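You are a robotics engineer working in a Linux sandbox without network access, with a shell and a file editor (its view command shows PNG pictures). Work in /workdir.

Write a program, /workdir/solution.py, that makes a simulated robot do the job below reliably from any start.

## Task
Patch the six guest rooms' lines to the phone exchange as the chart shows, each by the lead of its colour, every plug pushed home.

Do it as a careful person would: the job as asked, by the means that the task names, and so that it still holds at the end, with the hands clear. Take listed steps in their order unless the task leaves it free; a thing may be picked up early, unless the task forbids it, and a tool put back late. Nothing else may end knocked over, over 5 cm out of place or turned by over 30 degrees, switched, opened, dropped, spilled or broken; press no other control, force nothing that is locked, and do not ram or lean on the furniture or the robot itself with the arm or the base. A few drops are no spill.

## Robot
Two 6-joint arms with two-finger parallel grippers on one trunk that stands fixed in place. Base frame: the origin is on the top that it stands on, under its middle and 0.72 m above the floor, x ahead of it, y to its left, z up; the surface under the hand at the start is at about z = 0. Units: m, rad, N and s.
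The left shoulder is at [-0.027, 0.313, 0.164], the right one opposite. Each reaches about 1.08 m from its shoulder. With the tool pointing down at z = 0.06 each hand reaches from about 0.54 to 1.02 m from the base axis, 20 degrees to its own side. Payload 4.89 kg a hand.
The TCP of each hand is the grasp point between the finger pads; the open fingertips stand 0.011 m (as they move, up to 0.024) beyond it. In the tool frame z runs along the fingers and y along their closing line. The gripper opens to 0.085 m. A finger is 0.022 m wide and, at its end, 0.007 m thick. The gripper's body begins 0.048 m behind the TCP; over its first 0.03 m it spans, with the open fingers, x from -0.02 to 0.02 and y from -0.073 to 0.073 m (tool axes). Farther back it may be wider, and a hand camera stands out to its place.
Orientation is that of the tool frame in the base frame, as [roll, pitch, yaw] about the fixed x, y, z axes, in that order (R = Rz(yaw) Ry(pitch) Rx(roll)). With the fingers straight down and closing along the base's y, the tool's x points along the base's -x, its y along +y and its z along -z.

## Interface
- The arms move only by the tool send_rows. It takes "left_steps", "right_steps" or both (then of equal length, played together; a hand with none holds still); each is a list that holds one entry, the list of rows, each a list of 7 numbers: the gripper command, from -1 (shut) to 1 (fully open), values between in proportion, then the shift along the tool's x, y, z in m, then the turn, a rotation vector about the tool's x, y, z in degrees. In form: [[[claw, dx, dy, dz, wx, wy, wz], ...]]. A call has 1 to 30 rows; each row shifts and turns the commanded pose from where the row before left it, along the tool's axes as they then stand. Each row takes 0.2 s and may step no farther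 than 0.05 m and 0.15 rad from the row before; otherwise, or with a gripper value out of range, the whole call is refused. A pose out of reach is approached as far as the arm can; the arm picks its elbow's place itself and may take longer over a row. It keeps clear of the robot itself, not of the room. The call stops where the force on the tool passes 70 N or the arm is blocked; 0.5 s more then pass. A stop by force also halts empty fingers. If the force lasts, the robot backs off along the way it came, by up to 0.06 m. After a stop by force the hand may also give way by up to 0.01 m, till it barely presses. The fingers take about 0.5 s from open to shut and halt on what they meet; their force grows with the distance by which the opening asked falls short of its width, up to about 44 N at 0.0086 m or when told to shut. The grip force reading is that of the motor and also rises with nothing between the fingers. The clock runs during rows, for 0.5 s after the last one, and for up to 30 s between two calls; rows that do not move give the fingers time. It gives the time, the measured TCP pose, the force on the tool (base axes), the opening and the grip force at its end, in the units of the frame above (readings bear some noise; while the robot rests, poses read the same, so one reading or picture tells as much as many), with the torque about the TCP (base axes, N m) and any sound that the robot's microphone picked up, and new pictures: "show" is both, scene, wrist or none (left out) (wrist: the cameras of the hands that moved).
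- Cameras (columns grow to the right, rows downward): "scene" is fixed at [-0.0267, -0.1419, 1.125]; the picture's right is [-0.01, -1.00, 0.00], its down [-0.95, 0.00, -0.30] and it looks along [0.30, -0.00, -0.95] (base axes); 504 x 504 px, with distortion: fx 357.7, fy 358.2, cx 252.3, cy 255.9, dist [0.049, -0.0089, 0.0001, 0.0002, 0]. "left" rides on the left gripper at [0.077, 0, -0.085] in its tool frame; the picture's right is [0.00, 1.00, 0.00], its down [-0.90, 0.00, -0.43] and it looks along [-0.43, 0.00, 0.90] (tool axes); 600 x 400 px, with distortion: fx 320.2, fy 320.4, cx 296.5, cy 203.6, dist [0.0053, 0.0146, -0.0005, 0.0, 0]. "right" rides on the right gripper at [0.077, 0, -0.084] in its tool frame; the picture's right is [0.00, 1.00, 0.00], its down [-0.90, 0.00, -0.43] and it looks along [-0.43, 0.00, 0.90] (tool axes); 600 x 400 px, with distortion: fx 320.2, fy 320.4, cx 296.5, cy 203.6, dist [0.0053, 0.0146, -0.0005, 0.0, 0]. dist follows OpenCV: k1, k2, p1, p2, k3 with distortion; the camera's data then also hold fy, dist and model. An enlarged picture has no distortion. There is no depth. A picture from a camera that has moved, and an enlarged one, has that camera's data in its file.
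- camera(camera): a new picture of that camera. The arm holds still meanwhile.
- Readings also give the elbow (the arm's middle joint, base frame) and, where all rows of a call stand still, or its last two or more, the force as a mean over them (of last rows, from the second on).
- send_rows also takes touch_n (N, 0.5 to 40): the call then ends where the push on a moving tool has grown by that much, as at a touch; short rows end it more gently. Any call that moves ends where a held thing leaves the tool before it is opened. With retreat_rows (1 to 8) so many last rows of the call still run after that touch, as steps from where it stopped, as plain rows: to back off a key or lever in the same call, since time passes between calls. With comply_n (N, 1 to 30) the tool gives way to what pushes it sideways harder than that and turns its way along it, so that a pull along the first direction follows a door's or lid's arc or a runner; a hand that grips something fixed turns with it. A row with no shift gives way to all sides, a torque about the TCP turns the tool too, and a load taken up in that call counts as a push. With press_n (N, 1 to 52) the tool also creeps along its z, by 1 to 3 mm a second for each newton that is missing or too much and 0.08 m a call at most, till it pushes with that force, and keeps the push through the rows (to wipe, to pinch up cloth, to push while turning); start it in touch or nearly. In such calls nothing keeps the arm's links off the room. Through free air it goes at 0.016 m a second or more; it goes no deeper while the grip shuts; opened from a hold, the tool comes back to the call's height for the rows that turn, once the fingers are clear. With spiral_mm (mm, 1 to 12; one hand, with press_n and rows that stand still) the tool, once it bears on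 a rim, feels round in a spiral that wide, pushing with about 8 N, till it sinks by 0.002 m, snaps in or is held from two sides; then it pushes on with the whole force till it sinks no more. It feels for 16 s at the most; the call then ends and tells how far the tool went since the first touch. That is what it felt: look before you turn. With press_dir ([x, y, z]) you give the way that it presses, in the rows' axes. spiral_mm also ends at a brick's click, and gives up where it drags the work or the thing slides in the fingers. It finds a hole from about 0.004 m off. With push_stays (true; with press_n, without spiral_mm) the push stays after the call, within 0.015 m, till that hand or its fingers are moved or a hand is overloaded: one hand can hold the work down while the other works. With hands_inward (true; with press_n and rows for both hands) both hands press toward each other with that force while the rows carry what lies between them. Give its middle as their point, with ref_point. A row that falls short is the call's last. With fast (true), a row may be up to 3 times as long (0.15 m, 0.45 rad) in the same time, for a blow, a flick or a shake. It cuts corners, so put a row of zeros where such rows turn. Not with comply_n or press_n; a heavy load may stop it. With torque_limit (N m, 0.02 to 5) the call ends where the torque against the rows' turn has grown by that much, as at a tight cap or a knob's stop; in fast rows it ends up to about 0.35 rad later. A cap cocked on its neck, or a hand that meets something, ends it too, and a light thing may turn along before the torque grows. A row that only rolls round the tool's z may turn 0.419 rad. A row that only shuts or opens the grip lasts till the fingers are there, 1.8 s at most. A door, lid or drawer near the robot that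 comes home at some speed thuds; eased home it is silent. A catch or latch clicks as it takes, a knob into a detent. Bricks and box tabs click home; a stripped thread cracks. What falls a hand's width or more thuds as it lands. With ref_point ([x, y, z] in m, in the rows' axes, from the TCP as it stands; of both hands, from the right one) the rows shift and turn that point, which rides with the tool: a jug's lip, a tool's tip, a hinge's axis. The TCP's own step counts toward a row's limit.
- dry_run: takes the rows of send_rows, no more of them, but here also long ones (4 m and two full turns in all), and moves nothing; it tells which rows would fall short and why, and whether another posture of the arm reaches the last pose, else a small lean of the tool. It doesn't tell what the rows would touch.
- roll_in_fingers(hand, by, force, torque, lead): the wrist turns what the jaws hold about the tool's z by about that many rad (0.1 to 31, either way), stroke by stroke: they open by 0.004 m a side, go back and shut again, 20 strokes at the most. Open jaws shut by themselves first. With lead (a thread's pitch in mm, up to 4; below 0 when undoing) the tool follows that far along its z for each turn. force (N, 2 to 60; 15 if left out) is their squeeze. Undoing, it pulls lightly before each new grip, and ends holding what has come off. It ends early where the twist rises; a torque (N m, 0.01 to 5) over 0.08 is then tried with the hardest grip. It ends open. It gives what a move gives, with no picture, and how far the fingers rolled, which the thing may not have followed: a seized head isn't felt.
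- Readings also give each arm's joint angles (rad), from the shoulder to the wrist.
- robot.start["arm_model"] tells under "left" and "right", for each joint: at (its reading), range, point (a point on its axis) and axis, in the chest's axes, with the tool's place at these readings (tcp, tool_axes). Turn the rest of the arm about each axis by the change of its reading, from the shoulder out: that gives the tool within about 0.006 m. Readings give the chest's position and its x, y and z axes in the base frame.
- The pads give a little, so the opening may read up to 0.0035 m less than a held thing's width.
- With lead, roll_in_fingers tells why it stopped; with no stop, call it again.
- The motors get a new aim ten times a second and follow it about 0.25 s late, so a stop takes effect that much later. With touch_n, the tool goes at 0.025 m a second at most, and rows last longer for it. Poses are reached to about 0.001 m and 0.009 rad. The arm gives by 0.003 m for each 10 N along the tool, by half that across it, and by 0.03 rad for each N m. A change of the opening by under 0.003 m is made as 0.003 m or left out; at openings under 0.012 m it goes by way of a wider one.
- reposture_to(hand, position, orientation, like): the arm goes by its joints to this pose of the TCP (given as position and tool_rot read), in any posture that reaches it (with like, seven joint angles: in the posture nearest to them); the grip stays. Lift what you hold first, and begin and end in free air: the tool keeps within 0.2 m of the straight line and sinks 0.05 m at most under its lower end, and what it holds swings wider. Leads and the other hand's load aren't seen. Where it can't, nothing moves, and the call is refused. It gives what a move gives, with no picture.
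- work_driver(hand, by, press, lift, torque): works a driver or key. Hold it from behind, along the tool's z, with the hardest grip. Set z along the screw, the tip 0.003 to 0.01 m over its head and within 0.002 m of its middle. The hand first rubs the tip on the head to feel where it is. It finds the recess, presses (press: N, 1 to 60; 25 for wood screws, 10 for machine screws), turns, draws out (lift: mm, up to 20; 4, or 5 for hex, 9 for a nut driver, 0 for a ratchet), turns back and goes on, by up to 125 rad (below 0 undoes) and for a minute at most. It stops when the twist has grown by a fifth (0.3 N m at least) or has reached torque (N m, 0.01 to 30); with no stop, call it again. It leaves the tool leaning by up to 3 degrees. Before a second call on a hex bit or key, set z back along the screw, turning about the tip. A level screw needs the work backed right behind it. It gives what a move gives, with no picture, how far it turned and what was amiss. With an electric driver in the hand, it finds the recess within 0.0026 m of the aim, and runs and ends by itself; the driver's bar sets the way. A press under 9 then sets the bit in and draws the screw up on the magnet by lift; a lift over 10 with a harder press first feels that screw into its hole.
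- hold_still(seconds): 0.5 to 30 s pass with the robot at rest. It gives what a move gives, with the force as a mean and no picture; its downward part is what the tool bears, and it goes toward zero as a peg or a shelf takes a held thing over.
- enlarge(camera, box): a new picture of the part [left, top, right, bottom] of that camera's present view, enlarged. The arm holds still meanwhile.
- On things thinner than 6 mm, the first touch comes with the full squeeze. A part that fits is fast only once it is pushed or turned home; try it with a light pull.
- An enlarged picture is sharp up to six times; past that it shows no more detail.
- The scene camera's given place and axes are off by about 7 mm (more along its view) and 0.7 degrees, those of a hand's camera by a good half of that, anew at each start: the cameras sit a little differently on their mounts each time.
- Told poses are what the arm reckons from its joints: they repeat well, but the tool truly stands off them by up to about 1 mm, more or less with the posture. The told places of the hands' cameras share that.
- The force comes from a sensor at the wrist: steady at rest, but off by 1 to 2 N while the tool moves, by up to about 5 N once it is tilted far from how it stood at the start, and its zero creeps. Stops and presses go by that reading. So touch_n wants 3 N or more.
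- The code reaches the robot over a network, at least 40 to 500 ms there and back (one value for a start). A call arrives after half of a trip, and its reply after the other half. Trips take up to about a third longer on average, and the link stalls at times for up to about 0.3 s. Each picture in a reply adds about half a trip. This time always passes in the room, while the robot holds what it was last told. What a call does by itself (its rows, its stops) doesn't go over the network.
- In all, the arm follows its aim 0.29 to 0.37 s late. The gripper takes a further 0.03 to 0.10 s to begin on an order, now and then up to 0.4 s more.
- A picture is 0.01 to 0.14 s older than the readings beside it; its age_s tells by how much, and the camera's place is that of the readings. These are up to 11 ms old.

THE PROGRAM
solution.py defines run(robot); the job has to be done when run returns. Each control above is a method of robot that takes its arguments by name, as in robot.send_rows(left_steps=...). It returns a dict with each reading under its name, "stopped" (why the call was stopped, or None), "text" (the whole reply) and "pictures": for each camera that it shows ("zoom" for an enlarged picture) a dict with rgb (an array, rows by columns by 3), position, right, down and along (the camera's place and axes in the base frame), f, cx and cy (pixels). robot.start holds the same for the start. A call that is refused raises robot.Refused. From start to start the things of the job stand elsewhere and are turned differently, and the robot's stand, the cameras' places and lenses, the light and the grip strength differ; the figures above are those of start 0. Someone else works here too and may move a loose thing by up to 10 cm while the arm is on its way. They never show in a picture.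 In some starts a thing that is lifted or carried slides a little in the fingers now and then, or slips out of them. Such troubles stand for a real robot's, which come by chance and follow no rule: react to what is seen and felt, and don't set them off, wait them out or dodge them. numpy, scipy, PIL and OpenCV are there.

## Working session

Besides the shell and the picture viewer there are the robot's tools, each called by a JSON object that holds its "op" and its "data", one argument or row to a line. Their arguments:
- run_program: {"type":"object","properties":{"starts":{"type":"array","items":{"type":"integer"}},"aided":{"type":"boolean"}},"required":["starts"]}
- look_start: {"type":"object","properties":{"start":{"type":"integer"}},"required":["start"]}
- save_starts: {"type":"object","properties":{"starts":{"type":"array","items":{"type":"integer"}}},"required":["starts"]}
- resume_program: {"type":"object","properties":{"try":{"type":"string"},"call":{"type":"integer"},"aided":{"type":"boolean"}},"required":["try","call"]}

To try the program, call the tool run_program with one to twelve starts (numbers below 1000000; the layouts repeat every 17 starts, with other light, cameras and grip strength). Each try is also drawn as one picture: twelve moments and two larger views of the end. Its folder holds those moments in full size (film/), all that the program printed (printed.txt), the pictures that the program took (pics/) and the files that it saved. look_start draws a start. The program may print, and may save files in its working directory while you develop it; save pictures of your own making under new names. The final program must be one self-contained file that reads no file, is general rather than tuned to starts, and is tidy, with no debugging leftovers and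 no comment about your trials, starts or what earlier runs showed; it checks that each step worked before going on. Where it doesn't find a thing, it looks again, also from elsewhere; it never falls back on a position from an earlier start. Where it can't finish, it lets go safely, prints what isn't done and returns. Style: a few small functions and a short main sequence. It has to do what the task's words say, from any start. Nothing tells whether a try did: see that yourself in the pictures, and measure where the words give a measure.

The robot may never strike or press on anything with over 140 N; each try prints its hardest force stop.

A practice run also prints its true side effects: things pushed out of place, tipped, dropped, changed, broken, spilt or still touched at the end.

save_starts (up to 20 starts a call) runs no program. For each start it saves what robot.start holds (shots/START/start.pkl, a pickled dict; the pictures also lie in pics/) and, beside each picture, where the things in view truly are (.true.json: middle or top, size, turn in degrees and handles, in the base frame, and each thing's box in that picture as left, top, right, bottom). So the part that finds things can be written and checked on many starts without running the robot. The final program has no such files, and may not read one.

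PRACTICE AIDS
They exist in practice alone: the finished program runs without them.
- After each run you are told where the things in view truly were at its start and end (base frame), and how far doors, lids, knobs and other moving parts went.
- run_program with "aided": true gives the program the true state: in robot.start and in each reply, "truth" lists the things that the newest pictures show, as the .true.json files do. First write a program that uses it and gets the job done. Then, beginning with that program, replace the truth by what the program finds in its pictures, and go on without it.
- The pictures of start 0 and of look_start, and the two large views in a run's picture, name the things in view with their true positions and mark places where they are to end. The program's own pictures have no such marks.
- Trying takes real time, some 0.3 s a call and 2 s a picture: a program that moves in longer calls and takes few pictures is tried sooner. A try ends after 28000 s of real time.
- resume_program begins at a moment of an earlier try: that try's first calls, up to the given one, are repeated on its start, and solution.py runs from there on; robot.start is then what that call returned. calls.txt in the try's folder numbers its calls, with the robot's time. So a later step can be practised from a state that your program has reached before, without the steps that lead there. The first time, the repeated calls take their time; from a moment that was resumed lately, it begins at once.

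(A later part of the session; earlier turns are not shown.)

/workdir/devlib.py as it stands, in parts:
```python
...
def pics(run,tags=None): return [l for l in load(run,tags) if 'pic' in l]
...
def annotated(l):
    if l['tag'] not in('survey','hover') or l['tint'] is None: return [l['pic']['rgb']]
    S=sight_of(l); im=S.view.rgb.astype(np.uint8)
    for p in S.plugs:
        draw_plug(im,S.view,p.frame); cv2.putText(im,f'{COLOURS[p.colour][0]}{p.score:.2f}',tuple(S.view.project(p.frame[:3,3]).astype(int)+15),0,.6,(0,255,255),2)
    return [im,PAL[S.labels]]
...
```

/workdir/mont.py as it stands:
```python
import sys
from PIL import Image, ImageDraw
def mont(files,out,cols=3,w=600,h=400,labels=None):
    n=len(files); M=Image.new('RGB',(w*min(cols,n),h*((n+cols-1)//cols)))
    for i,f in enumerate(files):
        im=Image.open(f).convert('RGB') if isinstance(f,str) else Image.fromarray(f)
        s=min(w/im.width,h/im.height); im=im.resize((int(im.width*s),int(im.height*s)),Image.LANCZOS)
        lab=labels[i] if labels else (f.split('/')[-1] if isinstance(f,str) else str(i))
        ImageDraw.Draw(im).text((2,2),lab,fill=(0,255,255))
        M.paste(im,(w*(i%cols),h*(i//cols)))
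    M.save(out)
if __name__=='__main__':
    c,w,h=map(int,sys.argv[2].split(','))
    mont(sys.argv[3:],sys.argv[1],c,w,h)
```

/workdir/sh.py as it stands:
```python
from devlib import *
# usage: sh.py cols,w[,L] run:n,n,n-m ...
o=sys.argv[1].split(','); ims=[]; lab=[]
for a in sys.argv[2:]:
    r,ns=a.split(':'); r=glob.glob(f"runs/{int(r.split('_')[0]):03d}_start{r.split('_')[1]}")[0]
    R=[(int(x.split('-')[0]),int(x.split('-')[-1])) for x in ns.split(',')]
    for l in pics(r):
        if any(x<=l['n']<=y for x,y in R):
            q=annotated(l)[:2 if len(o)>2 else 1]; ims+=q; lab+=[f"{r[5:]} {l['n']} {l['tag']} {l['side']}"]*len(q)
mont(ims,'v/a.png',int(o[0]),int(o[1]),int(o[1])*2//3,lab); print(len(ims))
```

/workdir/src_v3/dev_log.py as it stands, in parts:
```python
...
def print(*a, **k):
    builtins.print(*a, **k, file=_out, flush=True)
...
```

{"op": "run_program", "data": {
  "starts": [4,8,9,10,11,12,13,14,15,16],
  "aided": true
}}

```text
start 4: the program crashed; ended at 43 s after 47 calls; force stops 0; side effects: none; picture: runs/016_start4/film.png
truly, at the start (base frame, m): red patch lead middle [0.401, -0.49, 0.003]; red phone plug middle [0.525, -0.479, 0.007], turned -121.0 degrees; red phone plug middle [0.508, -0.508, 0.007], turned -121.0 degrees; yellow patch lead middle [0.375, 0.269, 0.003]; yellow phone plug middle [0.494, 0.279, 0.007], turned -79.0 degrees; yellow phone plug middle [0.501, 0.246, 0.007], turned -80.0 degrees; green patch lead middle [0.261, -0.39, 0.003]; green phone plug middle [0.377, -0.439, 0.007], turned -121.0 degrees; green phone plug middle [0.36, -0.468, 0.007], turned -121.0 degrees; blue patch lead middle [0.243, 0.2, 0.004]; blue phone plug middle [0.365, 0.243, 0.007], turned -79.0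 degrees; blue phone plug middle [0.363, 0.209, 0.007], turned -74.0 degrees; white patch lead middle [0.182, -0.699, 0.003]; white phone plug middle [0.269, -0.608, 0.007], turned -51.0 degrees; white phone plug middle [0.29, -0.635, 0.007], turned -51.0 degrees; purple patch lead middle [0.152, 0.159, 0.004]
truly, at the end (base frame, m): red patch lead middle [0.401, -0.49, 0.003]; red phone plug middle [0.525, -0.479, 0.007], turned -121.0 degrees; red phone plug middle [0.508, -0.508, 0.007], turned -121.0 degrees; yellow patch lead middle [0.375, 0.269, 0.003]; yellow phone plug middle [0.501, 0.246, 0.007], turned -80.0 degrees; green patch lead middle [0.261, -0.39, 0.003]; green phone plug middle [0.377, -0.439, 0.007], turned -121.0 degrees; green phone plug middle [0.36, -0.468, 0.007], turned -121.0 degrees; blue patch lead middle [0.243, 0.2, 0.004]; blue phone plug middle [0.365, 0.243, 0.007], turned -79.0 degrees; blue phone plug middle [0.363, 0.209, 0.007], turned -74.0 degrees; white patch lead middle [0.182, -0.699, 0.003]; white phone plug middle [0.269, -0.608, 0.007], turned -51.0 degrees; white phone plug middle [0.29, -0.635, 0.007], turned -51.0 degrees; purple patch lead middle [0.152, 0.159, 0.004]; purple phone plug middle [0.277, 0.137, 0.007], turned -108.0 degrees
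Traceback (most recent call last):
  File "solution.py", line 1352, in run
    get_to_know(desk)
    ~~~~~~~~~~~^^^^^^
  File "solution.py", line 907, in get_to_know
    desk.use(left)
    ~~~~~~~~^^^^^^
  File "solution.py", line 790, in use
    self.park(other)
    ~~~~~~~~~^^^^^^^
  File "solution.py", line 784, in park
    raise Trouble(f"the {arm.side} arm did not get out of the way")
<run_path>.Trouble: the right arm did not get out of the way

start 8: the program crashed; ended at 43 s after 47 calls; force stops 0; side effects: none; picture: runs/016_start8/film.png
truly, at the start (base frame, m): red patch lead middle [0.239, -0.545, 0.003]; red phone plug middle [0.356, -0.498, 0.007], turned -76.0 degrees; red phone plug middle [0.364, -0.531, 0.007], turned -76.0 degrees; yellow patch lead middle [0.21, 0.264, 0.003]; yellow phone plug middle [0.319, 0.327, 0.007], turned -68.0 degrees; yellow phone plug middle [0.332, 0.295, 0.007], turned -68.0 degrees; green patch lead middle [0.407, -0.377, 0.003]; green phone plug middle [0.515, -0.327, 0.007], turned -115.0 degrees; green phone plug middle [0.501, -0.357, 0.007], turned -115.0 degrees; blue patch lead middle [0.151, 0.163, 0.004]; blue phone plug middle [0.258, 0.237, 0.007], turned -58.0 degrees; blue phone plug middle [0.259, 0.212, 0.007], turned -51.0 degrees; white patch lead middle [0.424, -0.519, 0.005]; white phone plug middle [0.527, -0.449, 0.007], turned -63.0 degrees; white phone plug middle [0.542, -0.48, 0.007], turned -63.0 degrees; purple patch lead middle [0.233, 0.126, 0.003]
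truly, at the end (base frame, m): red patch lead middle [0.239, -0.545, 0.003]; red phone plug middle [0.356, -0.498, 0.007], turned -76.0 degrees; red phone plug middle [0.364, -0.531, 0.007], turned -76.0 degrees; yellow patch lead middle [0.21, 0.264, 0.003]; yellow phone plug middle [0.319, 0.327, 0.007], turned -68.0 degrees; yellow phone plug middle [0.332, 0.295, 0.007], turned -68.0 degrees; green patch lead middle [0.407, -0.377, 0.003]; green phone plug middle [0.515, -0.327, 0.007], turned -115.0 degrees; green phone plug middle [0.501, -0.357, 0.007], turned -115.0 degrees; blue patch lead middle [0.151, 0.163, 0.004]; blue phone plug middle [0.258, 0.237, 0.007], turned -58.0 degrees; blue phone plug middle [0.259, 0.212, 0.007], turned -51.0 degrees; white patch lead middle [0.424, -0.519, 0.005]; white phone plug middle [0.527, -0.449, 0.007], turned -63.0 degrees; white phone plug middle [0.542, -0.48, 0.007], turned -63.0 degrees; purple patch lead middle [0.233, 0.126, 0.003]
Traceback (most recent call last):
  File "solution.py", line 1352, in run
    get_to_know(desk)
    ~~~~~~~~~~~^^^^^^
  File "solution.py", line 907, in get_to_know
    desk.use(left)
    ~~~~~~~~^^^^^^
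  File "solution.py", line 790, in use
    self.park(other)
    ~~~~~~~~~^^^^^^^
  File "solution.py", line 784, in park
    raise Trouble(f"the {arm.side} arm did not get out of the way")
<run_path>.Trouble: the right arm did not get out of the way

start 9: the program crashed; ended at 61 s after 47 calls; force stops 0; side effects: none; picture: runs/016_start9/film.png
truly, at the start (base frame, m): red patch lead middle [0.318, -0.494, 0.003]; red phone plug middle [0.443, -0.493, 0.007], turned -97.0 degrees; red phone plug middle [0.439, -0.526, 0.007], turned -97.0 degrees; yellow patch lead middle [0.353, 0.224, 0.003]; yellow phone plug middle [0.478, 0.221, 0.007], turned -99.0 degrees; yellow phone plug middle [0.473, 0.187, 0.007], turned -99.0 degrees; green patch lead middle [0.3, -0.431, 0.003]; green phone plug middle [0.424, -0.409, 0.007], turned -88.0 degrees; green phone plug middle [0.425, -0.443, 0.007], turned -88.0 degrees; blue patch lead middle [0.211, 0.241, 0.004]; blue phone plug middle [0.336, 0.224, 0.007], turned -105.0 degrees; blue phone plug middle [0.326, 0.191, 0.007], turned -105.0 degrees; white patch lead middle [0.188, -0.647, 0.003]; white phone plug middle [0.296, -0.582, 0.007], turned -66.0 degrees; white phone plug middle [0.31, -0.613, 0.007], turned -66.0 degrees; purple patch lead middle [0.214, 0.132, 0.003]
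truly, at the end (base frame, m): red patch lead middle [0.318, -0.494, 0.003]; red phone plug middle [0.443, -0.493, 0.007], turned -97.0 degrees; red phone plug middle [0.439, -0.526, 0.007], turned -97.0 degrees; yellow patch lead middle [0.353, 0.224, 0.003]; yellow phone plug middle [0.478, 0.221, 0.007], turned -99.0 degrees; yellow phone plug middle [0.473, 0.187, 0.007], turned -99.0 degrees; green patch lead middle [0.3, -0.431, 0.003]; green phone plug middle [0.424, -0.409, 0.007], turned -88.0 degrees; green phone plug middle [0.425, -0.443, 0.007], turned -88.0 degrees; blue patch lead middle [0.211, 0.241, 0.004]; blue phone plug middle [0.336, 0.224, 0.007], turned -105.0 degrees; blue phone plug middle [0.326, 0.191, 0.007], turned -105.0 degrees; white patch lead middle [0.188, -0.647, 0.003]; white phone plug middle [0.296, -0.582, 0.007], turned -66.0 degrees; white phone plug middle [0.31, -0.613, 0.007], turned -66.0 degrees; purple patch lead middle [0.214, 0.132, 0.003]
Traceback (most recent call last):
  File "solution.py", line 1352, in run
    get_to_know(desk)
    ~~~~~~~~~~~^^^^^^
  File "solution.py", line 907, in get_to_know
    desk.use(left)
    ~~~~~~~~^^^^^^
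  File "solution.py", line 790, in use
    self.park(other)
    ~~~~~~~~~^^^^^^^
  File "solution.py", line 784, in park
    raise Trouble(f"the {arm.side} arm did not get out of the way")
<run_path>.Trouble: the right arm did not get out of the way

start 10: the program ran to its end; ended at 1072 s after 568 calls; force stops 0; side effects: none; picture: runs/016_start10/film.png
truly, at the start (base frame, m): red patch lead middle [0.36, -0.26, 0.003]; red phone plug middle [0.471, -0.197, 0.007], turned -81.0 degrees; red phone plug middle [0.477, -0.231, 0.007], turned -81.0 degrees; yellow patch lead middle [0.388, 0.511, 0.003]; yellow phone plug middle [0.498, 0.451, 0.007], turned -127.0 degrees; yellow phone plug middle [0.478, 0.423, 0.007], turned -127.0 degrees; green patch lead middle [0.194, -0.2, 0.003]; green phone plug middle [0.319, -0.211, 0.007], turned -103.0 degrees; green phone plug middle [0.312, -0.244, 0.007], turned -103.0 degrees; blue patch lead middle [0.28, 0.461, 0.003]; blue phone plug middle [0.405, 0.448, 0.007], turned -103.0 degrees; blue phone plug middle [0.397, 0.415, 0.007], turned -103.0 degrees; white patch lead middle [0.258, -0.489, 0.003]; white phone plug middle [0.365, -0.423, 0.007], turned -66.0 degrees; white phone plug middle [0.379, -0.454, 0.007], turned -66.0 degrees; purple patch lead middle [0.17, 0.283, 0.003]
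truly, at the end (base frame, m): red patch lead middle [0.203, 0.096, 0.022]; red phone plug middle [0.294, -0.013, 0.03], turned -90.0 degrees; red phone plug middle [0.295, 0.257, 0.03], turned -90.0 degrees; yellow patch lead middle [0.195, 0.122, 0.013]; yellow phone plug middle [0.294, 0.023, 0.03], turned -90.0 degrees; yellow phone plug middle [0.295, 0.221, 0.03], turned -90.0 degrees; green patch lead middle [0.236, 0.036, 0.034]; green phone plug middle [0.295, 0.185, 0.03], turned -90.0 degrees; green phone plug middle [0.294, -0.121, 0.03], turned -91.0 degrees; blue patch lead middle [0.196, 0.05, 0.012]; blue phone plug middle [0.294, -0.049, 0.03], turned -90.0 degrees; blue phone plug middle [0.294, 0.149, 0.03], turned -89.0 degrees; white patch lead middle [0.209, -0.016, 0.023]; white phone plug middle [0.294, -0.157, 0.03], turned -91.0 degrees; white phone plug middle [0.294, 0.113, 0.03], turned -90.0 degrees; purple patch lead middle [0.22, 0.005, 0.02]

start 11: the program ran to its end; ended at 1238 s after 837 calls; force stops 0; side effects: none; picture: runs/016_start11/film.png
truly, at the start (base frame, m): red patch lead middle [0.253, -0.238, 0.003]; red phone plug middle [0.374, -0.211, 0.007], turned -81.0 degrees; red phone plug middle [0.38, -0.244, 0.007], turned -81.0 degrees; yellow patch lead middle [0.281, 0.539, 0.003]; yellow phone plug middle [0.403, 0.569, 0.007], turned -84.0 degrees; yellow phone plug middle [0.407, 0.535, 0.007], turned -84.0 degrees; green patch lead middle [0.042, -0.121, 0.003]; green phone plug middle [0.167, -0.107, 0.007], turned -91.0 degrees; green phone plug middle [0.166, -0.141, 0.007], turned -91.0 degrees; blue patch lead middle [0.311, 0.488, 0.004]; blue phone plug middle [0.438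, 0.5, 0.007], turned -88.0 degrees; blue phone plug middle [0.433, 0.466, 0.007], turned -90.0 degrees; white patch lead middle [0.16, -0.286, 0.003]; white phone plug middle [0.284, -0.264, 0.007], turned -87.0 degrees; white phone plug middle [0.285, -0.298, 0.007], turned -87.0 degrees; purple patch lead middle [0.287, 0.425, 0.003]
truly, at the end (base frame, m): red patch lead middle [0.118, -0.022, 0.009]; red phone plug middle [0.194, 0.087, 0.03], turned -90.0 degrees; red phone plug middle [0.258, -0.121, 0.007], turned -115.0 degrees; yellow patch lead middle [0.166, 0.271, 0.03]; yellow phone plug middle [0.194, 0.123, 0.03], turned -91.0 degrees; yellow phone plug middle [0.194, 0.321, 0.03], turned -89.0 degrees; green patch lead middle [0.109, 0.129, 0.022]; green phone plug middle [0.194, -0.021, 0.03], turned -91.0 degrees; green phone plug middle [0.192, 0.285, 0.031], turned -90.0 degrees; blue patch lead middle [0.098, 0.152, 0.011]; blue phone plug middle [0.194, 0.051, 0.03], turned -91.0 degrees; blue phone plug middle [0.194, 0.249, 0.03], turned -89.0 degrees; white patch lead middle [0.115, 0.079, 0.018]; white phone plug middle [0.194, -0.057, 0.03], turned -91.0 degrees; white phone plug middle [0.194, 0.213, 0.03], turned -89.0 degrees; purple patch lead middle [0.134, 0.147, 0.021]

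start 12: the program ran to its end; ended at 1761 s after 872 calls; force stops 0; side effects: none; picture: runs/016_start12/film.png
truly, at the start (base frame, m): red patch lead middle [0.343, -0.277, 0.003]; red phone plug middle [0.453, -0.213, 0.007], turned -70.0 degrees; red phone plug middle [0.462, -0.247, 0.007], turned -63.0 degrees; yellow patch lead middle [0.433, 0.529, 0.003]; yellow phone plug middle [0.519, 0.495, 0.007], turned -69.0 degrees; yellow phone plug middle [0.531, 0.463, 0.007], turned -69.0 degrees; green patch lead middle [0.373, -0.102, 0.003]; green phone plug middle [0.496, -0.067, 0.007], turned -92.0 degrees; green phone plug middle [0.495, -0.101, 0.007], turned -92.0 degrees; blue patch lead middle [0.171, 0.558, 0.003]; blue phone plug middle [0.296, 0.544, 0.007], turned -104.0 degrees; blue phone plug middle [0.288, 0.511, 0.007], turned -104.0 degrees; white patch lead middle [0.258, -0.322, 0.004]; white phone plug middle [0.375, -0.276, 0.007], turned -77.0 degrees; white phone plug middle [0.381, -0.3, 0.007], turned -73.0 degrees; purple patch lead middle [0.327, 0.483, 0.003]
truly, at the end (base frame, m): red patch lead middle [0.212, 0.222, 0.018]; red phone plug middle [0.294, 0.087, 0.03], turned -91.0 degrees; red phone plug middle [0.294, 0.357, 0.03], turned -90.0 degrees; yellow patch lead middle [0.28, 0.261, 0.021]; yellow phone plug middle [0.294, 0.321, 0.03], turned -90.0 degrees; yellow phone plug middle [0.294, 0.123, 0.03], turned -91.0 degrees; green patch lead middle [0.235, 0.133, 0.025]; green phone plug middle [0.293, 0.285, 0.03], turned -89.0 degrees; green phone plug middle [0.294, -0.02, 0.03], turned -92.0 degrees; blue patch lead middle [0.195, 0.15, 0.012]; blue phone plug middle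 [0.294, 0.051, 0.03], turned -91.0 degrees; blue phone plug middle [0.294, 0.249, 0.03], turned -90.0 degrees; white patch lead middle [0.154, -0.082, 0.008]; white phone plug middle [0.189, 0.042, 0.007], turned -36.0 degrees; white phone plug middle [0.294, -0.057, 0.03], turned -90.0 degrees; purple patch lead middle [0.189, 0.1, 0.012]

start 13: the program ran to its end; ended at 998 s after 596 calls; force stops 0; side effects: none; picture: runs/016_start13/film.png
truly, at the start (base frame, m): red patch lead middle [0.352, -0.294, 0.008]; red phone plug middle [0.47, -0.257, 0.007], turned -80.0 degrees; red phone plug middle [0.476, -0.29, 0.007], turned -80.0 degrees; yellow patch lead middle [0.248, 0.503, 0.003]; yellow phone plug middle [0.373, 0.488, 0.007], turned -105.0 degrees; yellow phone plug middle [0.365, 0.455, 0.007], turned -105.0 degrees; green patch lead middle [0.252, -0.292, 0.003]; blue patch lead middle [0.389, 0.316, 0.003]; blue phone plug middle [0.515, 0.319, 0.007], turned -96.0 degrees; blue phone plug middle [0.511, 0.285, 0.007], turned -96.0 degrees; white patch lead middle [0.34, -0.356, 0.003]; white phone plug middle [0.464, -0.337, 0.007], turned -89.0 degrees; white phone plug middle [0.465, -0.371, 0.007], turned -89.0 degrees; purple patch lead middle [0.218, 0.281, 0.003]; purple phone plug middle [0.339, 0.313, 0.007], turned -83.0 degrees; purple phone plug middle [0.344, 0.28, 0.007], turned -83.0 degrees
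truly, at the end (base frame, m): red patch lead middle [0.203, 0.054, 0.03]; red phone plug middle [0.294, -0.063, 0.03], turned -90.0 degrees; red phone plug middle [0.295, 0.207, 0.03], turned -90.0 degrees; yellow patch lead middle [0.195, 0.072, 0.013]; yellow phone plug middle [0.294, -0.027, 0.03], turned -91.0 degrees; yellow phone plug middle [0.294, 0.171, 0.03], turned -90.0 degrees; green patch lead middle [0.234, -0.02, 0.029]; green phone plug middle [0.295, 0.135, 0.03], turned -90.0 degrees; green phone plug middle [0.294, -0.171, 0.03], turned -91.0 degrees; blue patch lead middle [0.195, 0.0, 0.013]; blue phone plug middle [0.294, -0.099, 0.03], turned -90.0 degrees; blue phone plug middle [0.294, 0.099, 0.03], turned -90.0 degrees; white patch lead middle [0.222, -0.055, 0.022]; white phone plug middle [0.294, -0.207, 0.03], turned -91.0 degrees; white phone plug middle [0.294, 0.063, 0.03], turned -91.0 degrees; purple patch lead middle [0.19, -0.054, 0.011]

start 14: the program crashed; ended at 58 s after 47 calls; force stops 0; side effects: none; picture: runs/016_start14/film.png
truly, at the start (base frame, m): red patch lead middle [0.35, -0.543, 0.003]; red phone plug middle [0.472, -0.521, 0.007], turned -83.0 degrees; red phone plug middle [0.476, -0.555, 0.007], turned -83.0 degrees; yellow patch lead middle [0.251, 0.279, 0.003]; yellow phone plug middle [0.374, 0.303, 0.007], turned -87.0 degrees; yellow phone plug middle [0.376, 0.269, 0.007], turned -87.0 degrees; green patch lead middle [0.357, -0.424, 0.003]; green phone plug middle [0.483, -0.421, 0.007], turned -96.0 degrees; green phone plug middle [0.479, -0.455, 0.007], turned -96.0 degrees; blue patch lead middle [0.354, 0.248, 0.003]; blue phone plug middle [0.475, 0.268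, 0.007], turned -124.0 degrees; blue phone plug middle [0.456, 0.24, 0.007], turned -124.0 degrees; white patch lead middle [0.152, -0.654, 0.003]; white phone plug middle [0.258, -0.586, 0.007], turned -65.0 degrees; white phone plug middle [0.272, -0.617, 0.007], turned -65.0 degrees; purple patch lead middle [0.297, 0.146, 0.003]
truly, at the end (base frame, m): red patch lead middle [0.35, -0.543, 0.003]; red phone plug middle [0.472, -0.521, 0.007], turned -83.0 degrees; red phone plug middle [0.476, -0.555, 0.007], turned -83.0 degrees; yellow patch lead middle [0.251, 0.279, 0.003]; yellow phone plug middle [0.374, 0.303, 0.007], turned -87.0 degrees; yellow phone plug middle [0.376, 0.269, 0.007], turned -87.0 degrees; green patch lead middle [0.357, -0.424, 0.003]; green phone plug middle [0.483, -0.421, 0.007], turned -96.0 degrees; green phone plug middle [0.479, -0.455, 0.007], turned -96.0 degrees; blue patch lead middle [0.354, 0.248, 0.003]; blue phone plug middle [0.475, 0.268, 0.007], turned -124.0 degrees; blue phone plug middle [0.456, 0.24, 0.007], turned -124.0 degrees; white patch lead middle [0.152, -0.654, 0.003]; white phone plug middle [0.258, -0.586, 0.007], turned -65.0 degrees; white phone plug middle [0.272, -0.617, 0.007], turned -65.0 degrees; purple patch lead middle [0.297, 0.146, 0.003]
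Traceback (most recent call last):
  File "solution.py", line 1352, in run
    get_to_know(desk)
    ~~~~~~~~~~~^^^^^^
  File "solution.py", line 907, in get_to_know
    desk.use(left)
    ~~~~~~~~^^^^^^
  File "solution.py", line 790, in use
    self.park(other)
    ~~~~~~~~~^^^^^^^
  File "solution.py", line 784, in park
    raise Trouble(f"the {arm.side} arm did not get out of the way")
<run_path>.Trouble: the right arm did not get out of the way

start 15: the program ran to its end; ended at 1201 s after 689 calls; force stops 0; side effects: none; picture: runs/016_start15/film.png
truly, at the start (base frame, m): red patch lead middle [0.393, -0.266, 0.003]; red phone plug middle [0.508, -0.317, 0.007], turned -122.0 degrees; red phone plug middle [0.49, -0.346, 0.007], turned -122.0 degrees; yellow patch lead middle [0.256, 0.571, 0.003]; green patch lead middle [0.232, -0.163, 0.003]; green phone plug middle [0.339, -0.228, 0.007], turned -129.0 degrees; green phone plug middle [0.318, -0.255, 0.007], turned -129.0 degrees; blue patch lead middle [0.334, 0.366, 0.003]; blue phone plug middle [0.44, 0.435, 0.007], turned -65.0 degrees; blue phone plug middle [0.454, 0.404, 0.007], turned -65.0 degrees; white patch lead middle [0.24, -0.372, 0.003]; white phone plug middle [0.361, -0.407, 0.007], turned -114.0 degrees; white phone plug middle [0.347, -0.438, 0.007], turned -114.0 degrees; purple patch lead middle [0.325, 0.3, 0.003]; purple phone plug middle [0.436, 0.347, 0.007], turned -63.0 degrees; purple phone plug middle [0.452, 0.317, 0.007], turned -63.0 degrees
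truly, at the end (base frame, m): red patch lead middle [0.238, 0.13, 0.026]; red phone plug middle [0.294, -0.012, 0.03], turned -92.0 degrees; red phone plug middle [0.294, 0.257, 0.03], turned 90.0 degrees; yellow patch lead middle [0.195, 0.122, 0.013]; yellow phone plug middle [0.294, 0.023, 0.03], turned -90.0 degrees; yellow phone plug middle [0.294, 0.221, 0.03], turned -89.0 degrees; green patch lead middle [0.24, 0.03, 0.029]; green phone plug middle [0.294, 0.184, 0.03], turned -88.0 degrees; green phone plug middle [0.294, -0.121, 0.03], turned -92.0 degrees; blue patch lead middle [0.195, 0.05, 0.012]; blue phone plug middle [0.294, -0.049, 0.03], turned -90.0 degrees; blue phone plug middle [0.294, 0.149, 0.03], turned -90.0 degrees; white patch lead middle [0.209, -0.021, 0.018]; white phone plug middle [0.294, -0.157, 0.03], turned -91.0 degrees; white phone plug middle [0.294, 0.113, 0.03], turned -89.0 degrees; purple patch lead middle [0.187, -0.006, 0.015]

start 16: the program ran to its end; ended at 1419 s after 744 calls; force stops 0; side effects: none; picture: runs/016_start16/film.png
truly, at the start (base frame, m): red patch lead middle [0.3, -0.237, 0.003]; red phone plug middle [0.422, -0.205, 0.007], turned -83.0 degrees; red phone plug middle [0.426, -0.239, 0.007], turned -83.0 degrees; yellow patch lead middle [0.168, 0.59, 0.003]; yellow phone plug middle [0.29, 0.622, 0.007], turned -83.0 degrees; yellow phone plug middle [0.294, 0.588, 0.007], turned -83.0 degrees; green patch lead middle [0.292, -0.127, 0.003]; green phone plug middle [0.417, -0.109, 0.007], turned -89.0 degrees; green phone plug middle [0.417, -0.143, 0.007], turned -89.0 degrees; blue patch lead middle [0.276, 0.492, 0.003]; blue phone plug middle [0.396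, 0.528, 0.007], turned -81.0 degrees; blue phone plug middle [0.402, 0.495, 0.007], turned -81.0 degrees; white patch lead middle [0.215, -0.313, 0.003]; white phone plug middle [0.341, -0.312, 0.007], turned -97.0 degrees; white phone plug middle [0.337, -0.346, 0.007], turned -97.0 degrees; purple patch lead middle [0.428, 0.242, 0.029]
truly, at the end (base frame, m): red patch lead middle [0.199, 0.212, 0.02]; red phone plug middle [0.293, 0.087, 0.029], turned -90.0 degrees; red phone plug middle [0.294, 0.357, 0.03], turned -90.0 degrees; yellow patch lead middle [0.195, 0.222, 0.014]; yellow phone plug middle [0.294, 0.123, 0.03], turned -90.0 degrees; yellow phone plug middle [0.294, 0.321, 0.03], turned -90.0 degrees; green patch lead middle [0.22, 0.133, 0.022]; green phone plug middle [0.294, -0.021, 0.03], turned -90.0 degrees; green phone plug middle [0.294, 0.285, 0.03], turned -90.0 degrees; blue patch lead middle [0.199, 0.152, 0.012]; blue phone plug middle [0.294, 0.051, 0.03], turned -91.0 degrees; blue phone plug middle [0.294, 0.249, 0.03], turned -90.0 degrees; white patch lead middle [0.21, 0.078, 0.018]; white phone plug middle [0.294, -0.057, 0.03], turned -90.0 degrees; white phone plug middle [0.294, 0.213, 0.03], turned -90.0 degrees; purple patch lead middle [0.297, 0.119, 0.038]
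```

```bash
cd /workdir; for s in 4 8; do cat runs/016_start$s/out.txt | cut -c1-200; cat runs/016_start$s/dry.txt; tail -n 4 runs/016_start$s/calls.txt | cut -c1-200; done; python3 lg.py 16_10 16_11 16_12 16_13 16_15 16_16 -r
```

```text
boxes 0.45 [ 0.3074 -0.1529] -1.0
boxes 0.65 [ 0.31   -0.1525] -0.0
calibrated left [6, 6, 6, 6, 6, 6, 6, 6] 0.28 [ 0.3045 -0.1501  0.0004]
fits [0.89 0.7  0.83] chart 0.76 [ 0.4859 -0.1971] 7.499999999999999 {'purple': (5, 3), 'white': (4, 5), 'blue': (3, 2), 'green': (2, 4), 'yellow': (1, 0), 'red': (0, 1)}
21 left hand would fall short: row 8, 9, 10, 11, 12, 13 (row 8: the arm would meet the other arm; short by 0.009 m and 0.017 rad; no clear posture reaches the last pose from here; it does with the tool turned by [0.0, 0.524, 0.0] rad
22 left hand would fall short: row 9, 10, 11, 12, 13, 14 (row 9: the arm would meet the other arm; short by 0.01 m and 0.035 rad; no clear posture reaches the last pose from here; it does with the tool turned by [0.0, 0.524, 0.0] rad
23 left hand would fall short: row 14, 15, 16, 17, 18 (row 14: the arm would meet the other arm; short by 0.003 m and 0.0 rad; no clear posture reaches the last pose from here; it does with the tool turned by [0.0, 0.524, 0.0] rad ab
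24 left hand would fall short: row 9, 10, 11, 12, 13, 14, 15 (row 9: the arm would meet the other arm; short by 0.003 m and 0.017 rad; no clear posture reaches the last pose from here; it does with the tool turned by [0.0, 0.524, 0.0
40 right hand would fall short: row 12, 13, 14, 15, 16, 17 (row 12: the arm would meet the other arm; short by 0.005 m and 0.0 rad; another posture of the arm reaches the last pose)
41 right hand would fall short: row 9, 10, 11, 12, 13, 14 (row 9: the arm would meet the other arm; short by 0.007 m and 0.0 rad; another posture of the arm reaches the last pose)
42 right hand would fall short: row 13, 14, 15, 16, 17, 18 (row 13: the arm would meet the other arm; short by 0.005 m and 0.0 rad; another posture of the arm reaches the last pose)
43 right hand would fall short: row 13, 14, 15, 16, 17, 18, 19, 20, 21, 22, 23, 24, 25 (row 13: the arm would meet the other arm; short by 0.013 m and 0.0 rad; another posture of the arm reaches the last pose)
44 right hand would fall short: row 12, 13, 14, 15, 16, 17, 18, 19, 20, 21 (row 12: the arm would meet the other arm; short by 0.013 m and 0.0 rad; no clear posture reaches the last pose from here)
45 right hand would fall short: row 17, 18, 19, 20, 21, 22, 23, 24, 25, 26 (row 17: the arm would meet the other arm; short by 0.015 m and 0.0 rad; no clear posture reaches the last pose from here)
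46 right hand would fall short: row 18, 19, 20, 21, 22, 23, 24, 25, 26, 27 (row 18: the arm would meet the other arm; short by 0.016 m and 0.0 rad; no clear posture reaches the last pose from here)
47 right hand would fall short: row 12, 13, 14, 15, 16, 17, 18, 19, 20, 21 (row 12: the arm would meet the other arm; short by 0.015 m and 0.0 rad; no clear posture reaches the last pose from here)
44 42.7 s dry_run
45 42.8 s dry_run
46 42.9 s dry_run
47 43.0 s dry_run
boxes 0.45 [ 0.305  -0.1525] -0.0
boxes 0.64 [ 0.305 -0.15 ] -0.0
calibrated left [6, 6, 6, 6, 6, 6, 6, 6] 0.22 [ 0.3048 -0.151  -0.0002]
fits [0.84 0.69 0.83] chart 0.76 [ 0.5013 -0.0542] -3.7499999999999996 {'purple': (5, 3), 'white': (4, 5), 'blue': (3, 2), 'green': (2, 4), 'yellow': (1, 0), 'red': (0, 1)}
21 left hand would fall short: row 8, 9, 10, 11, 12, 13 (row 8: the arm would meet the other arm; short by 0.011 m and 0.035 rad; no clear posture reaches the last pose from here; it does with the tool turned by [0.0, 0.524, 0.0] rad
22 left hand would fall short: row 9, 10, 11, 12, 13, 14 (row 9: the arm would meet the other arm; short by 0.011 m and 0.035 rad; no clear posture reaches the last pose from here; it does with the tool turned by [0.0, 0.524, 0.0] ra
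23 left hand would fall short: row 14, 15, 16, 17, 18 (row 14: the arm would meet the other arm; short by 0.003 m and 0.0 rad; no clear posture reaches the last pose from here; it does with the tool turned by [0.0, 0.524, 0.0] rad ab
24 left hand would fall short: row 9, 10, 11, 12, 13, 14, 15 (row 9: the arm would meet the other arm; short by 0.005 m and 0.017 rad; no clear posture reaches the last pose from here; it does with the tool turned by [0.0, 0.524, 0.0
40 right hand would fall short: row 13, 14, 15, 16, 17 (row 13: the arm would meet the other arm; short by 0.006 m and 0.0 rad; another posture of the arm reaches the last pose)
41 right hand would fall short: row 10, 11, 12, 13, 14 (row 10: the arm would meet the other arm; short by 0.018 m and 0.0 rad; another posture of the arm reaches the last pose)
42 right hand would fall short: row 14, 15, 16, 17, 18 (row 14: the arm would meet the other arm; short by 0.006 m and 0.0 rad; another posture of the arm reaches the last pose)
43 right hand would fall short: row 12, 13, 14, 15, 16, 17, 18 (row 12: the arm would meet the other arm; short by 0.011 m and 0.0 rad; another posture of the arm reaches the last pose)
44 right hand would fall short: row 12, 13, 14, 15, 16, 17, 18, 19, 20, 21 (row 12: the arm would meet the other arm; short by 0.007 m and 0.0 rad; no clear posture reaches the last pose from here; it does with the tool turned by [0.
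45 right hand would fall short: row 17, 18, 19, 20, 21, 22, 23, 24, 25, 26 (row 17: the arm would meet the other arm; short by 0.012 m and 0.0 rad; no clear posture reaches the last pose from here; it does with the tool turned by [0.
46 right hand would fall short: row 18, 19, 20, 21, 22, 23, 24, 25, 26, 27 (row 18: the arm would meet the other arm; short by 0.009 m and 0.0 rad; no clear posture reaches the last pose from here; it does with the tool turned by [0.
47 right hand would fall short: row 12, 13, 14, 15, 16, 17, 18, 19, 20, 21 (row 12: the arm would meet the other arm; short by 0.013 m and 0.0 rad; no clear posture reaches the last pose from here; it does with the tool turned by [0.
44 42.4 s dry_run
45 42.5 s dry_run
46 42.6 s dry_run
47 42.7 s dry_run
== runs/016_start10
reach left ['012345', '012345', '012345', '012345', '012345', '012345', '012345', '012345', '012345', '012345', '012345', '012345']
reach right ['012345', '012345', '012345', '012345', '012345', '012345', '012345', '012345', '012345', '012345', '012345', '012345']
red>111@510 | right relay 0.92 [12 -259 8] [-41 25 0] 0.026000000000000002 true [-0.5 0 -0 ] 90 | took 0.0151 23.9 | lay 1.0 0 [-100 -240 7] -40
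LEFT [] 568 1072.2
== runs/016_start11
reach left ['', '', '', '45', '012345', '012345', '012345', '012345', '012345', '012345', '012345', '012345']
reach right ['5', '2345', '12345', '012345', '012345', '012345', '012345', '012345', '012345', '012345', '012345', '012345']
blue>114@342 | left relay 0.87 [218 322 7] [0 0 0] 0.02 true [-0.4 -1.1 -0 ] 90 | took 0.0148 31.5 | lay 0.2 0 [120 330 7] -6
yellow>112@418 | left relay 0.88 [190 390 7] [6 0 0] 0.02 true [0.7 -0.8 -0 ] 90 | took 0.0148 31.8 | lay 1.8 0 [100 300 7] -30
yellow>112@435 | left relay 0.77 [101 300 7] [-21 0 0] 0.026000000000000002 true [0.7 -0.6 -0 ] 90 | took 0.0152 32.3 | lay 2.0 -20 [40 300 7] -20
red>111@705 | T: no hand fits around the lead.
red>111@711 | T: no hand fits around the lead.
red>111@717 | T: no hand fits around the lead.
red>111@723 | T: no hand fits around the lead.
red>111@729 | T: no hand fits around the lead.
red>111@735 | T: no hand fits around the lead.
red>111@741 | T: no hand fits around the lead | PRESS AGAIN 113 0.009951427718468287
red>111@767 | T: no hand fits around the lead.
red>111@773 | T: no hand fits around the lead.
red>111@779 | T: no hand fits around the lead.
red>111@785 | T: no hand fits around the lead.
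red>111@791 | T: no hand fits around the lead.
red>111@797 | T: no hand fits around the lead.
red>111@803 | T: no hand fits around the lead | PRESS AGAIN 113 0.010547180952099378 | LEFT ['111'] 837 1238.2
== runs/016_start12
reach left ['1245', '012345', '012', '012345', '012345', '012345', '012345', '012345', '012345', '012345', '012345', '012345']
reach right ['012345', '012345', '012345', '012345', '012345', '012345', '012345', '012345', '012345', '012345', '012345', '012345']
purple>116@293 | T: the plug is no longer there.
purple>116@299 | T: the plug is no longer there.
purple>116@305 | T: the plug is no longer there.
purple>116@311 | T: the plug is no longer there.
purple>116@317 | left cord 0.68 [107 329 3] [-15 0 0] 0.018000000000000002 | took 0.0069 29.1 | lay 0.2 0 [100 420 7] 25
green>113@485 | right direct 0.94 [-43 -258 7] [-54 0 0] 0.026000000000000002 true [-0.8 0.2 -0 ] 90 | took 0.0147 29.9 | held 0.39 x -0.3 z -0.7 pitch 0.3 gap 0.0147 true [-1 0 -0] 90 | NOT IN | lay 0.1 0 [-80 -300 7] -34
green>113@547 | right direct 0.93 [-80 -298 7] [-62 0 0] 0.026000000000000002 true [-2.2 -0.4 3 ] 74 | took 0.0152 29.9 | held 0.05 x -1.1 z 1.8 pitch 12.1 gap 0.0147 true [-3.1 -0.6 2.7] 77 | NOT IN | lay 0.1 0 [-120 -300 7] -34
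green>113@613 | left direct 0.93 [-130 -285 7] [-75 0 0] 0.026000000000000002 true [-1.8 -0.6 3 ] 74 | took 0.0147 29.6 | held -0.00 x -0.5 z 2.5 pitch 15.3 gap 0.0152 true [-1.6 0.3 3.4] 74 | lay 0.1 0 [-120 -240 7] -19
white>115@738 | T: no hand fits around the lead.
white>115@761 | T: no hand fits around the lead.
white>115@764 | T: no hand fits around the lead.
white>115@785 | T: no hand fits around the lead.
white>115@790 | T: no hand fits around the lead.
white>115@793 | T: the plug is no longer there.
white>115@800 | T: no hand fits around the lead | !! 810 the arm was blocked; the commanded pose is now the measured one'] | !! 811 the arm was blocked (hand on something outside); the commanded pose is now the measured one'] | PRESS AGAIN 114 0.009955300677059454
white>115@832 | T: no hand fits around the lead.
white>115@837 | T: no hand fits around the lead.
white>115@840 | T: no hand fits around the lead.
white>115@843 | T: no hand fits around the lead.
white>115@846 | T: no hand fits around the lead.
white>115@849 | T: no hand fits around the lead.
white>115@852 | T: no hand fits around the lead | LEFT ['115'] 872 1760.9
== runs/016_start13
reach left ['012345', '012345', '012345', '012345', '012345', '012345', '012345', '012345', '012345', '012345', '012345', '012345']
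reach right ['012345', '012345', '012345', '012345', '012345', '012345', '012345', '012345', '012345', '012345', '012345', '012345']
red>111@462 | right cord 0.84 [13 -272 6] [-18 12 0] 0.018000000000000002 true [0.6 0.6 -0 ] 90 | took 0.0032 22.2 | lay 1.2 0 [-80 -240 7] -40
green>113@540 | right cord 0.91 [-81 -191 3] [-32 0 0] 0.018000000000000002 true [-0.7 -0.5 -0 ] 88 | took 0.0028 21.8 | lay 0.3 0 [20 -330 7] -40
LEFT [] 596 998.1
== runs/016_start15
reach left ['012345', '012345', '012345', '012345', '012345', '012345', '012345', '012345', '012345', '012345', '012345', '012345']
reach right ['012345', '012345', '012345', '012345', '012345', '012345', '012345', '012345', '012345', '012345', '012345', '012345']
purple>D@362 | right direct 0.86 [-19 243 9] [51 0 -20] 0.02 true [-0.5 0.1 -0 ] 90 | took 0.016 32.4 | lay 1.0 0 [-80 210 7] 40
green>113@490 | right direct 0.87 [20 -276 7] [-30 15 0] 0.02 true [-1.4 -1 -0 ] 89 | took 0.0151 32.8 | held 0.12 x -3.1 z -0.8 pitch 0.0 gap 0.0148 true [-4.4 -0.6 -1 ] 90 | lay 0.1 0 [-0 -330 7] -39
red>111@559 | right direct 0.93 [12 -309 7] [-39 0 0] 0.026000000000000002 true [-1.5 -1.1 -0 ] 90 | took 0.0148 32.5 | held 0.17 x -4.4 z -0.5 pitch -10.5 gap 0.0148 true [-1.9 -0.6 -3.7] 106 | lay 0.9 0 [-80 -240 7] -40 | !! 578 touch 
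red>111@580 | right direct 0.89 [-88 -219 7] [-90 0 0] 0.026000000000000002 true [-2.8 -1.2 4 ] 77 | took 0.014 32.8 | lay 0.8 -58 [-140 -240 7] -40
red>111@596 | left direct 0.91 [-178 -187 7] [-137 0 0] 0.026000000000000002 true [-1.2 -0.3 1 ] 87 | took 0.014 32.7 | lay 3.2 58 [-140 90 7] 39
LEFT [] 689 1201.2
== runs/016_start16
reach left ['1245', '012345', '012', '012345', '012345', '012345', '012345', '012345', '012345', '012345', '012345', '012345']
reach right ['012345', '012345', '012345', '012345', '012345', '012345', '012345', '012345', '012345', '012345', '012345', '012345']
green>E@395 | right direct 0.91 [105 -295 7] [0 0 0] 0.02 true [-1.2 -0.7 -0 ] 90 | took 0.0148 32.5 | held 0.32 x -1.4 z -2.8 pitch -10.1 gap 0.0148 true [-1.5 -0.7 -2.5] 102 | lay 0.4 0 [20 -330 7] -17 | !! 414 touch 
red>B@463 | right direct 0.92 [110 -357 7] [8 0 0] 0.02 true [-0.6 -0.9 -0 ] 90 | took 0.0151 32.8 | held 0.91 x -1.2 z -0.3 pitch 0.4 gap 0.0148 true [-1.7 0.1 -0.5] 90 | in at 0.0 -1.7
white>115@544 | right direct 0.93 [-41 -454 7] [-53 7 0] 0.026000000000000002 true [-0.8 -0.7 -0 ] 90 | took 0.0148 32.8 | held 0.60 x -1.2 z 1.3 pitch 1.7 gap 0.0148 true [-1.4 -0.2 0.1] 90 | in at 0.0 0.0 | PRESS AGAIN B 0.010885619984662576 | !! 591 touch 
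purple>D@592 | T: no hand fits around the lead.
purple>D@609 | T: no hand fits around the lead.
purple>D@628 | T: no hand fits around the lead.
purple>D@647 | T: no hand fits around the lead.
purple>D@666 | T: no hand fits around the lead.
purple>D@685 | T: no hand fits around the lead.
purple>D@704 | T: no hand fits around the lead | PRESS AGAIN B 0.010644107694273642 | !! 738 touch | LEFT ['D'] 744 1418.9
```

```bash
cd /workdir && grep -n -A14 "green -> room 113" runs/016_start11/out.txt | cut -c1-150 | head -20; grep -A8 "PRESS" runs/016_start11/out.txt | cut -c1-150; grep inspect runs/016_start1[0-6]/out.txt | awk '{s=$1; sub(/.*start/,"",s); sub(/\/.*/,"",s); if(s!=p) printf "\n%s: ",s; p=s; printf "%s:%s(%s) ",$3,$6,$5}'; echo; python3 sh.py 3,520 16_11:700-712,744-760
```

```text
102:green -> room 113  call 658 t 799.5
103-  grasp right direct score 0.94 [ -29. -291.    7.] [-15.  15.   0.] 0.026000000000000002 true [-1.1  0.5 -0. ] 90
104-  took 0.0152 31.5
105-  held 0.22 x -1.0 z 0.8 pitch 1.0 gap 0.0152 true [-1.5 -0.2 -0.1] 90
106-    push -3.0 -> -2.8 [0.6 0.1 1.3] heard: snap
107-    push 6.0 -> 4.3 [-3.6  1.2  3.2] heard: snap
108-    push 20.0 -> 11.1 [-22.1   0.4   6.1] heard: snap
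109-    push 11.1 -> 11.3 [-0.1  0.6  3.1] heard: snap
110-  in at 0.0 0.0
111-red -> exchange B  call 682 t 857.7
112-  grasp right direct score 0.91 [ 171. -358.    7.] [9. 0. 0.] 0.02 true [-0.8  0.5 -0. ] 90
113-  took 0.0148 31.3
114-  held 0.89 x -0.4 z 0.0 pitch 0.3 gap 0.0148 true [-0.8  0.1 -0.4] 90
115-    push -3.0 -> -2.9 [1.1 0.3 1.2] heard: snap
116-    push 6.0 -> 5.2 [-2.5  0.9  1.5] heard: snap
PRESS AGAIN room 113 0.009951427718468287
    push 20.0 -> 10.7 [-24.3  -1.1   7. ] 
    push 24.0 -> 11.2 [-32.6  -3.1   7.4] 
    push 28.0 -> 11.8 [-40.6  -2.2   7.3] 
    push 11.8 -> 11.6 [-1.6  1.   1.1] 
red -> room 111  call 767 t 1066.1
Trying the red lead for room 111 again: no hand fits around the lead.
red -> room 111  call 773 t 1079.4
Trying the red lead for room 111 again: no hand fits around the lead.
--
PRESS AGAIN room 113 0.010547180952099378
    push 20.0 -> 11.7 [-20.9  -1.2   6.7] 
    push 24.0 -> 11.8 [-30.6  -0.1   6.1] 
    push 28.0 -> 13.3 [-39.8  -1.7   7.1] 
    push 13.3 -> 12.4 [-3.4  0.4  1.6] 
LEFT ['room 111'] 837 1238.2

10: 111:0.0(0.84) 112:-0.3(0.79) 113:-0.1(0.81) 114:-0.4(0.82) 115:-0.8(0.81) 116:-0.2(0.84) A:0.2(0.77) B:0.1(0.78) C:-0.5(0.83) D:0.4(0.87) E:0.4(0.83) F:-0.2(0.77) 
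11: 111:-11.9(-0.26) 112:-0.0(0.74) 113:-3.0(0.88) 114:0.2(0.7) 115:-0.9(0.82) 116:0.0(0.71) A:0.0(0.74) B:-0.0(0.78) C:0.0(0.82) D:0.1(0.86) E:0.1(0.83) F:-0.6(0.79) 111:-10.7(-0.26) 112:-0.2(0.74) 113:-2.5(0.86) 114:0.2(0.71) 115:-0.6(0.83) 116:-0.1(0.74) A:0.2(0.75) B:0.5(0.78) C:0.1(0.82) D:0.2(0.85) E:0.2(0.81) F:-0.3(0.8) 
12: 111:0.0(0.72) 112:-0.5(0.6) 113:-1.7(0.79) 114:-3.0(0.81) 115:11.6(-0.27) 116:0.0(0.81) A:0.1(0.61) B:0.2(0.79) C:0.1(0.85) D:0.2(0.85) E:0.1(0.82) F:-0.7(0.79) 111:0.1(0.72) 112:0.1(0.6) 113:-1.8(0.8) 114:-0.3(0.75) 115:11.8(-0.26) 116:-0.0(0.8) A:0.1(0.61) B:0.2(0.78) C:0.2(0.85) D:0.4(0.85) E:0.2(0.82) F:-0.6(0.79) 
13: 111:-0.4(0.85) 112:-0.6(0.8) 113:-0.4(0.86) 114:-0.3(0.81) 115:-1.4(0.82) 116:-0.5(0.83) A:0.2(0.77) B:0.2(0.78) C:0.1(0.85) D:0.1(0.85) E:0.1(0.82) F:-0.7(0.79) 
15: 111:0.4(0.69) 112:-0.2(0.68) 113:-0.6(0.86) 114:-0.6(0.85) 115:-0.7(0.81) 116:-0.1(0.86) A:0.2(0.75) B:-0.4(0.67) C:0.0(0.75) D:0.1(0.78) E:-0.5(0.7) F:-0.8(0.78) 
16: 111:-0.0(0.85) 112:-0.5(0.81) 113:-0.0(0.85) 114:-0.0(0.83) 115:-0.8(0.84) 116:-0.1(0.59) A:0.2(0.63) B:-2.1(0.73) C:0.1(0.74) D:0.1(0.4) E:0.1(0.85) F:-0.3(0.78) 111:0.0(0.86) 112:-0.1(0.82) 113:0.3(0.84) 114:0.2(0.82) 115:-0.2(0.84) 116:-0.0(0.59) A:0.1(0.63) B:-2.4(0.71) C:0.1(0.74) D:0.3(0.41) E:0.1(0.83) F:-0.6(0.78) 
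6
```

View /workdir/v/a.png

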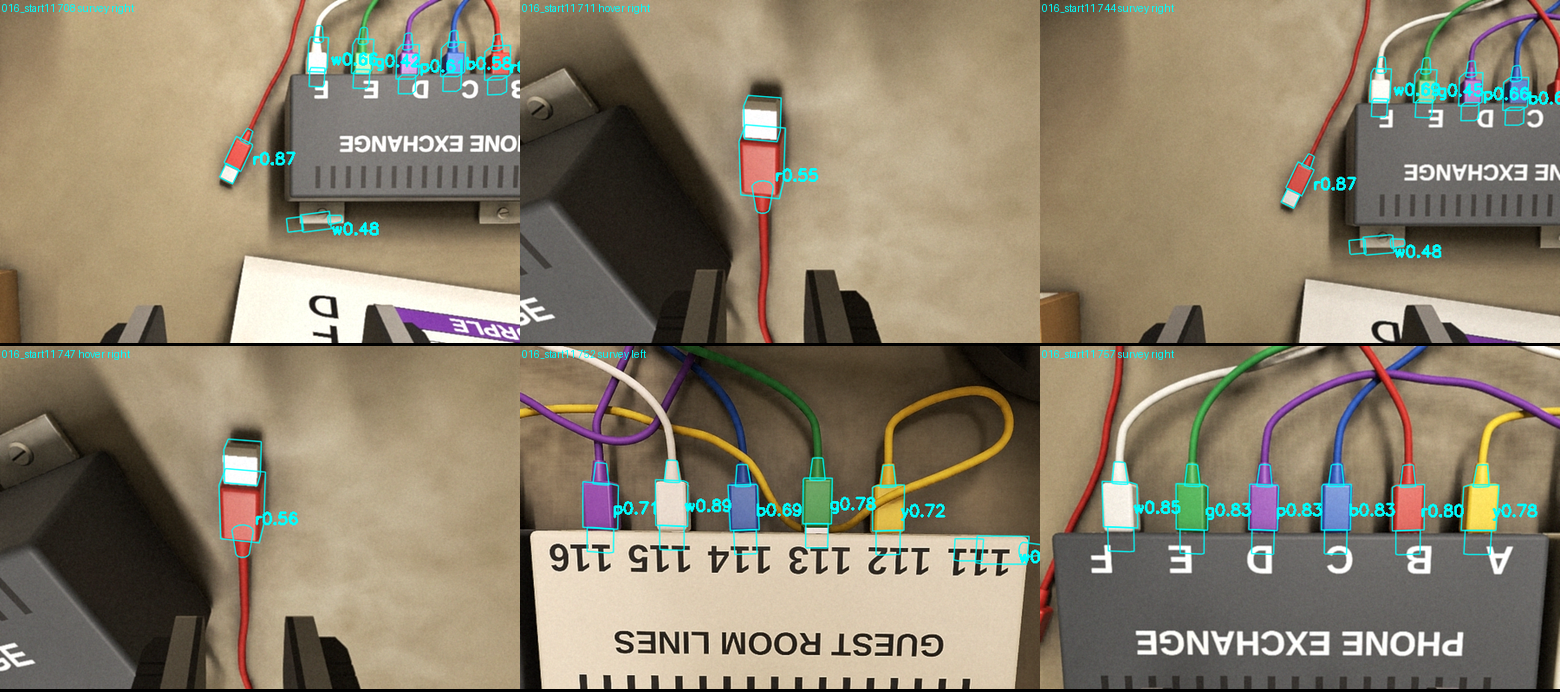

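```bash
cd /workdir && grep -n "^[a-z]* -> " runs/016_start11/out.txt | awk '{printf "%s%s@%s ", $1,$4,$6}' | sed 's/[0-9]*://g'; echo;  python3 lg.py 16_12 -a | grep -E "^(yellow|purple>D|blue)" | cut -c1-150; python3 - <<'E'
from devlib import *
ims=[];lab=[]
l=[x for x in pics('016_start11') if x['n']==711][0]; ims+=annotated(l)[1:]; lab+=['711']
for r,a,b in (('016_start11',470,560),('016_start12',385,560)):
    L=[x for x in pics(r) if a<x['n']<b]
    print([(x['n'],x['tag']) for x in L])
E
```

```text
blue114@342 blue114@358 blueC@388 yellow112@418 yellow112@435 yellow112@462 yellowA@496 purple116@533 purpleD@559 whiteF@586 white115@611 greenE@635 green113@658 redB@682 red111@705 red111@711 red111@717 red111@723 red111@729 red111@735 red111@741 red111@767 red111@773 red111@779 red111@785 red111@791 red111@797 red111@803 
yellow>112@241 | left direct 0.71 [207 350 7] [17 0 0] 0.02 true [0.1 1.4 -0 ] 90 | took 0.0147 29.8 | held 0.02 x 1.2 z -1.4 pitch -6.6 gap 0.0147 tr
yellow>A@266 | left direct 0.86 [163 362 7] [75 0 0] 0.026000000000000002 true [0 -0.2 -0 ] 90 | took 0.0152 29.1 | held 0.96 x -0.2 z 0.1 pitch 0.3 g
purple>D@353 | left direct 0.90 [-52 313 7] [30 15 -0] 0.026000000000000002 | took 0.0152 29.9 | held 0.54 x -0.8 z 1.5 pitch 7.4 gap 0.0152 | in at 0
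blue>114@394 | right direct 0.85 [-72 282 7] [-45 0 0] 0.026000000000000002 true [-0.8 0.1 -0 ] 90 | took 0.0152 30.2 | held 0.57 x -0.3 z -0.1 pitch 
blue>C@426 | left direct 0.90 [5 354 7] [45 0 0] 0.026000000000000002 true [0.1 0.5 -0 ] 90 | took 0.0147 29.4 | held 0.88 x -0.7 z -0.3 pitch -1.4 ga
[(476, 'hover'), (487, 'held'), (506, 'survey'), (509, 'survey'), (512, 'hover'), (524, 'held'), (536, 'survey'), (539, 'hover'), (550, 'held')]
[(401, 'survey'), (408, 'hover'), (416, 'held'), (436, 'survey'), (439, 'hover'), (451, 'held'), (465, 'survey'), (468, 'hover'), (476, 'held'), (488, 'survey'), (491, 'survey'), (494, 'survey'), (498, 'survey'), (501, 'survey'), (504, 'survey'), (507, 'hover'), (516, 'held'), (550, 'survey'), (553, 'hover')]
```

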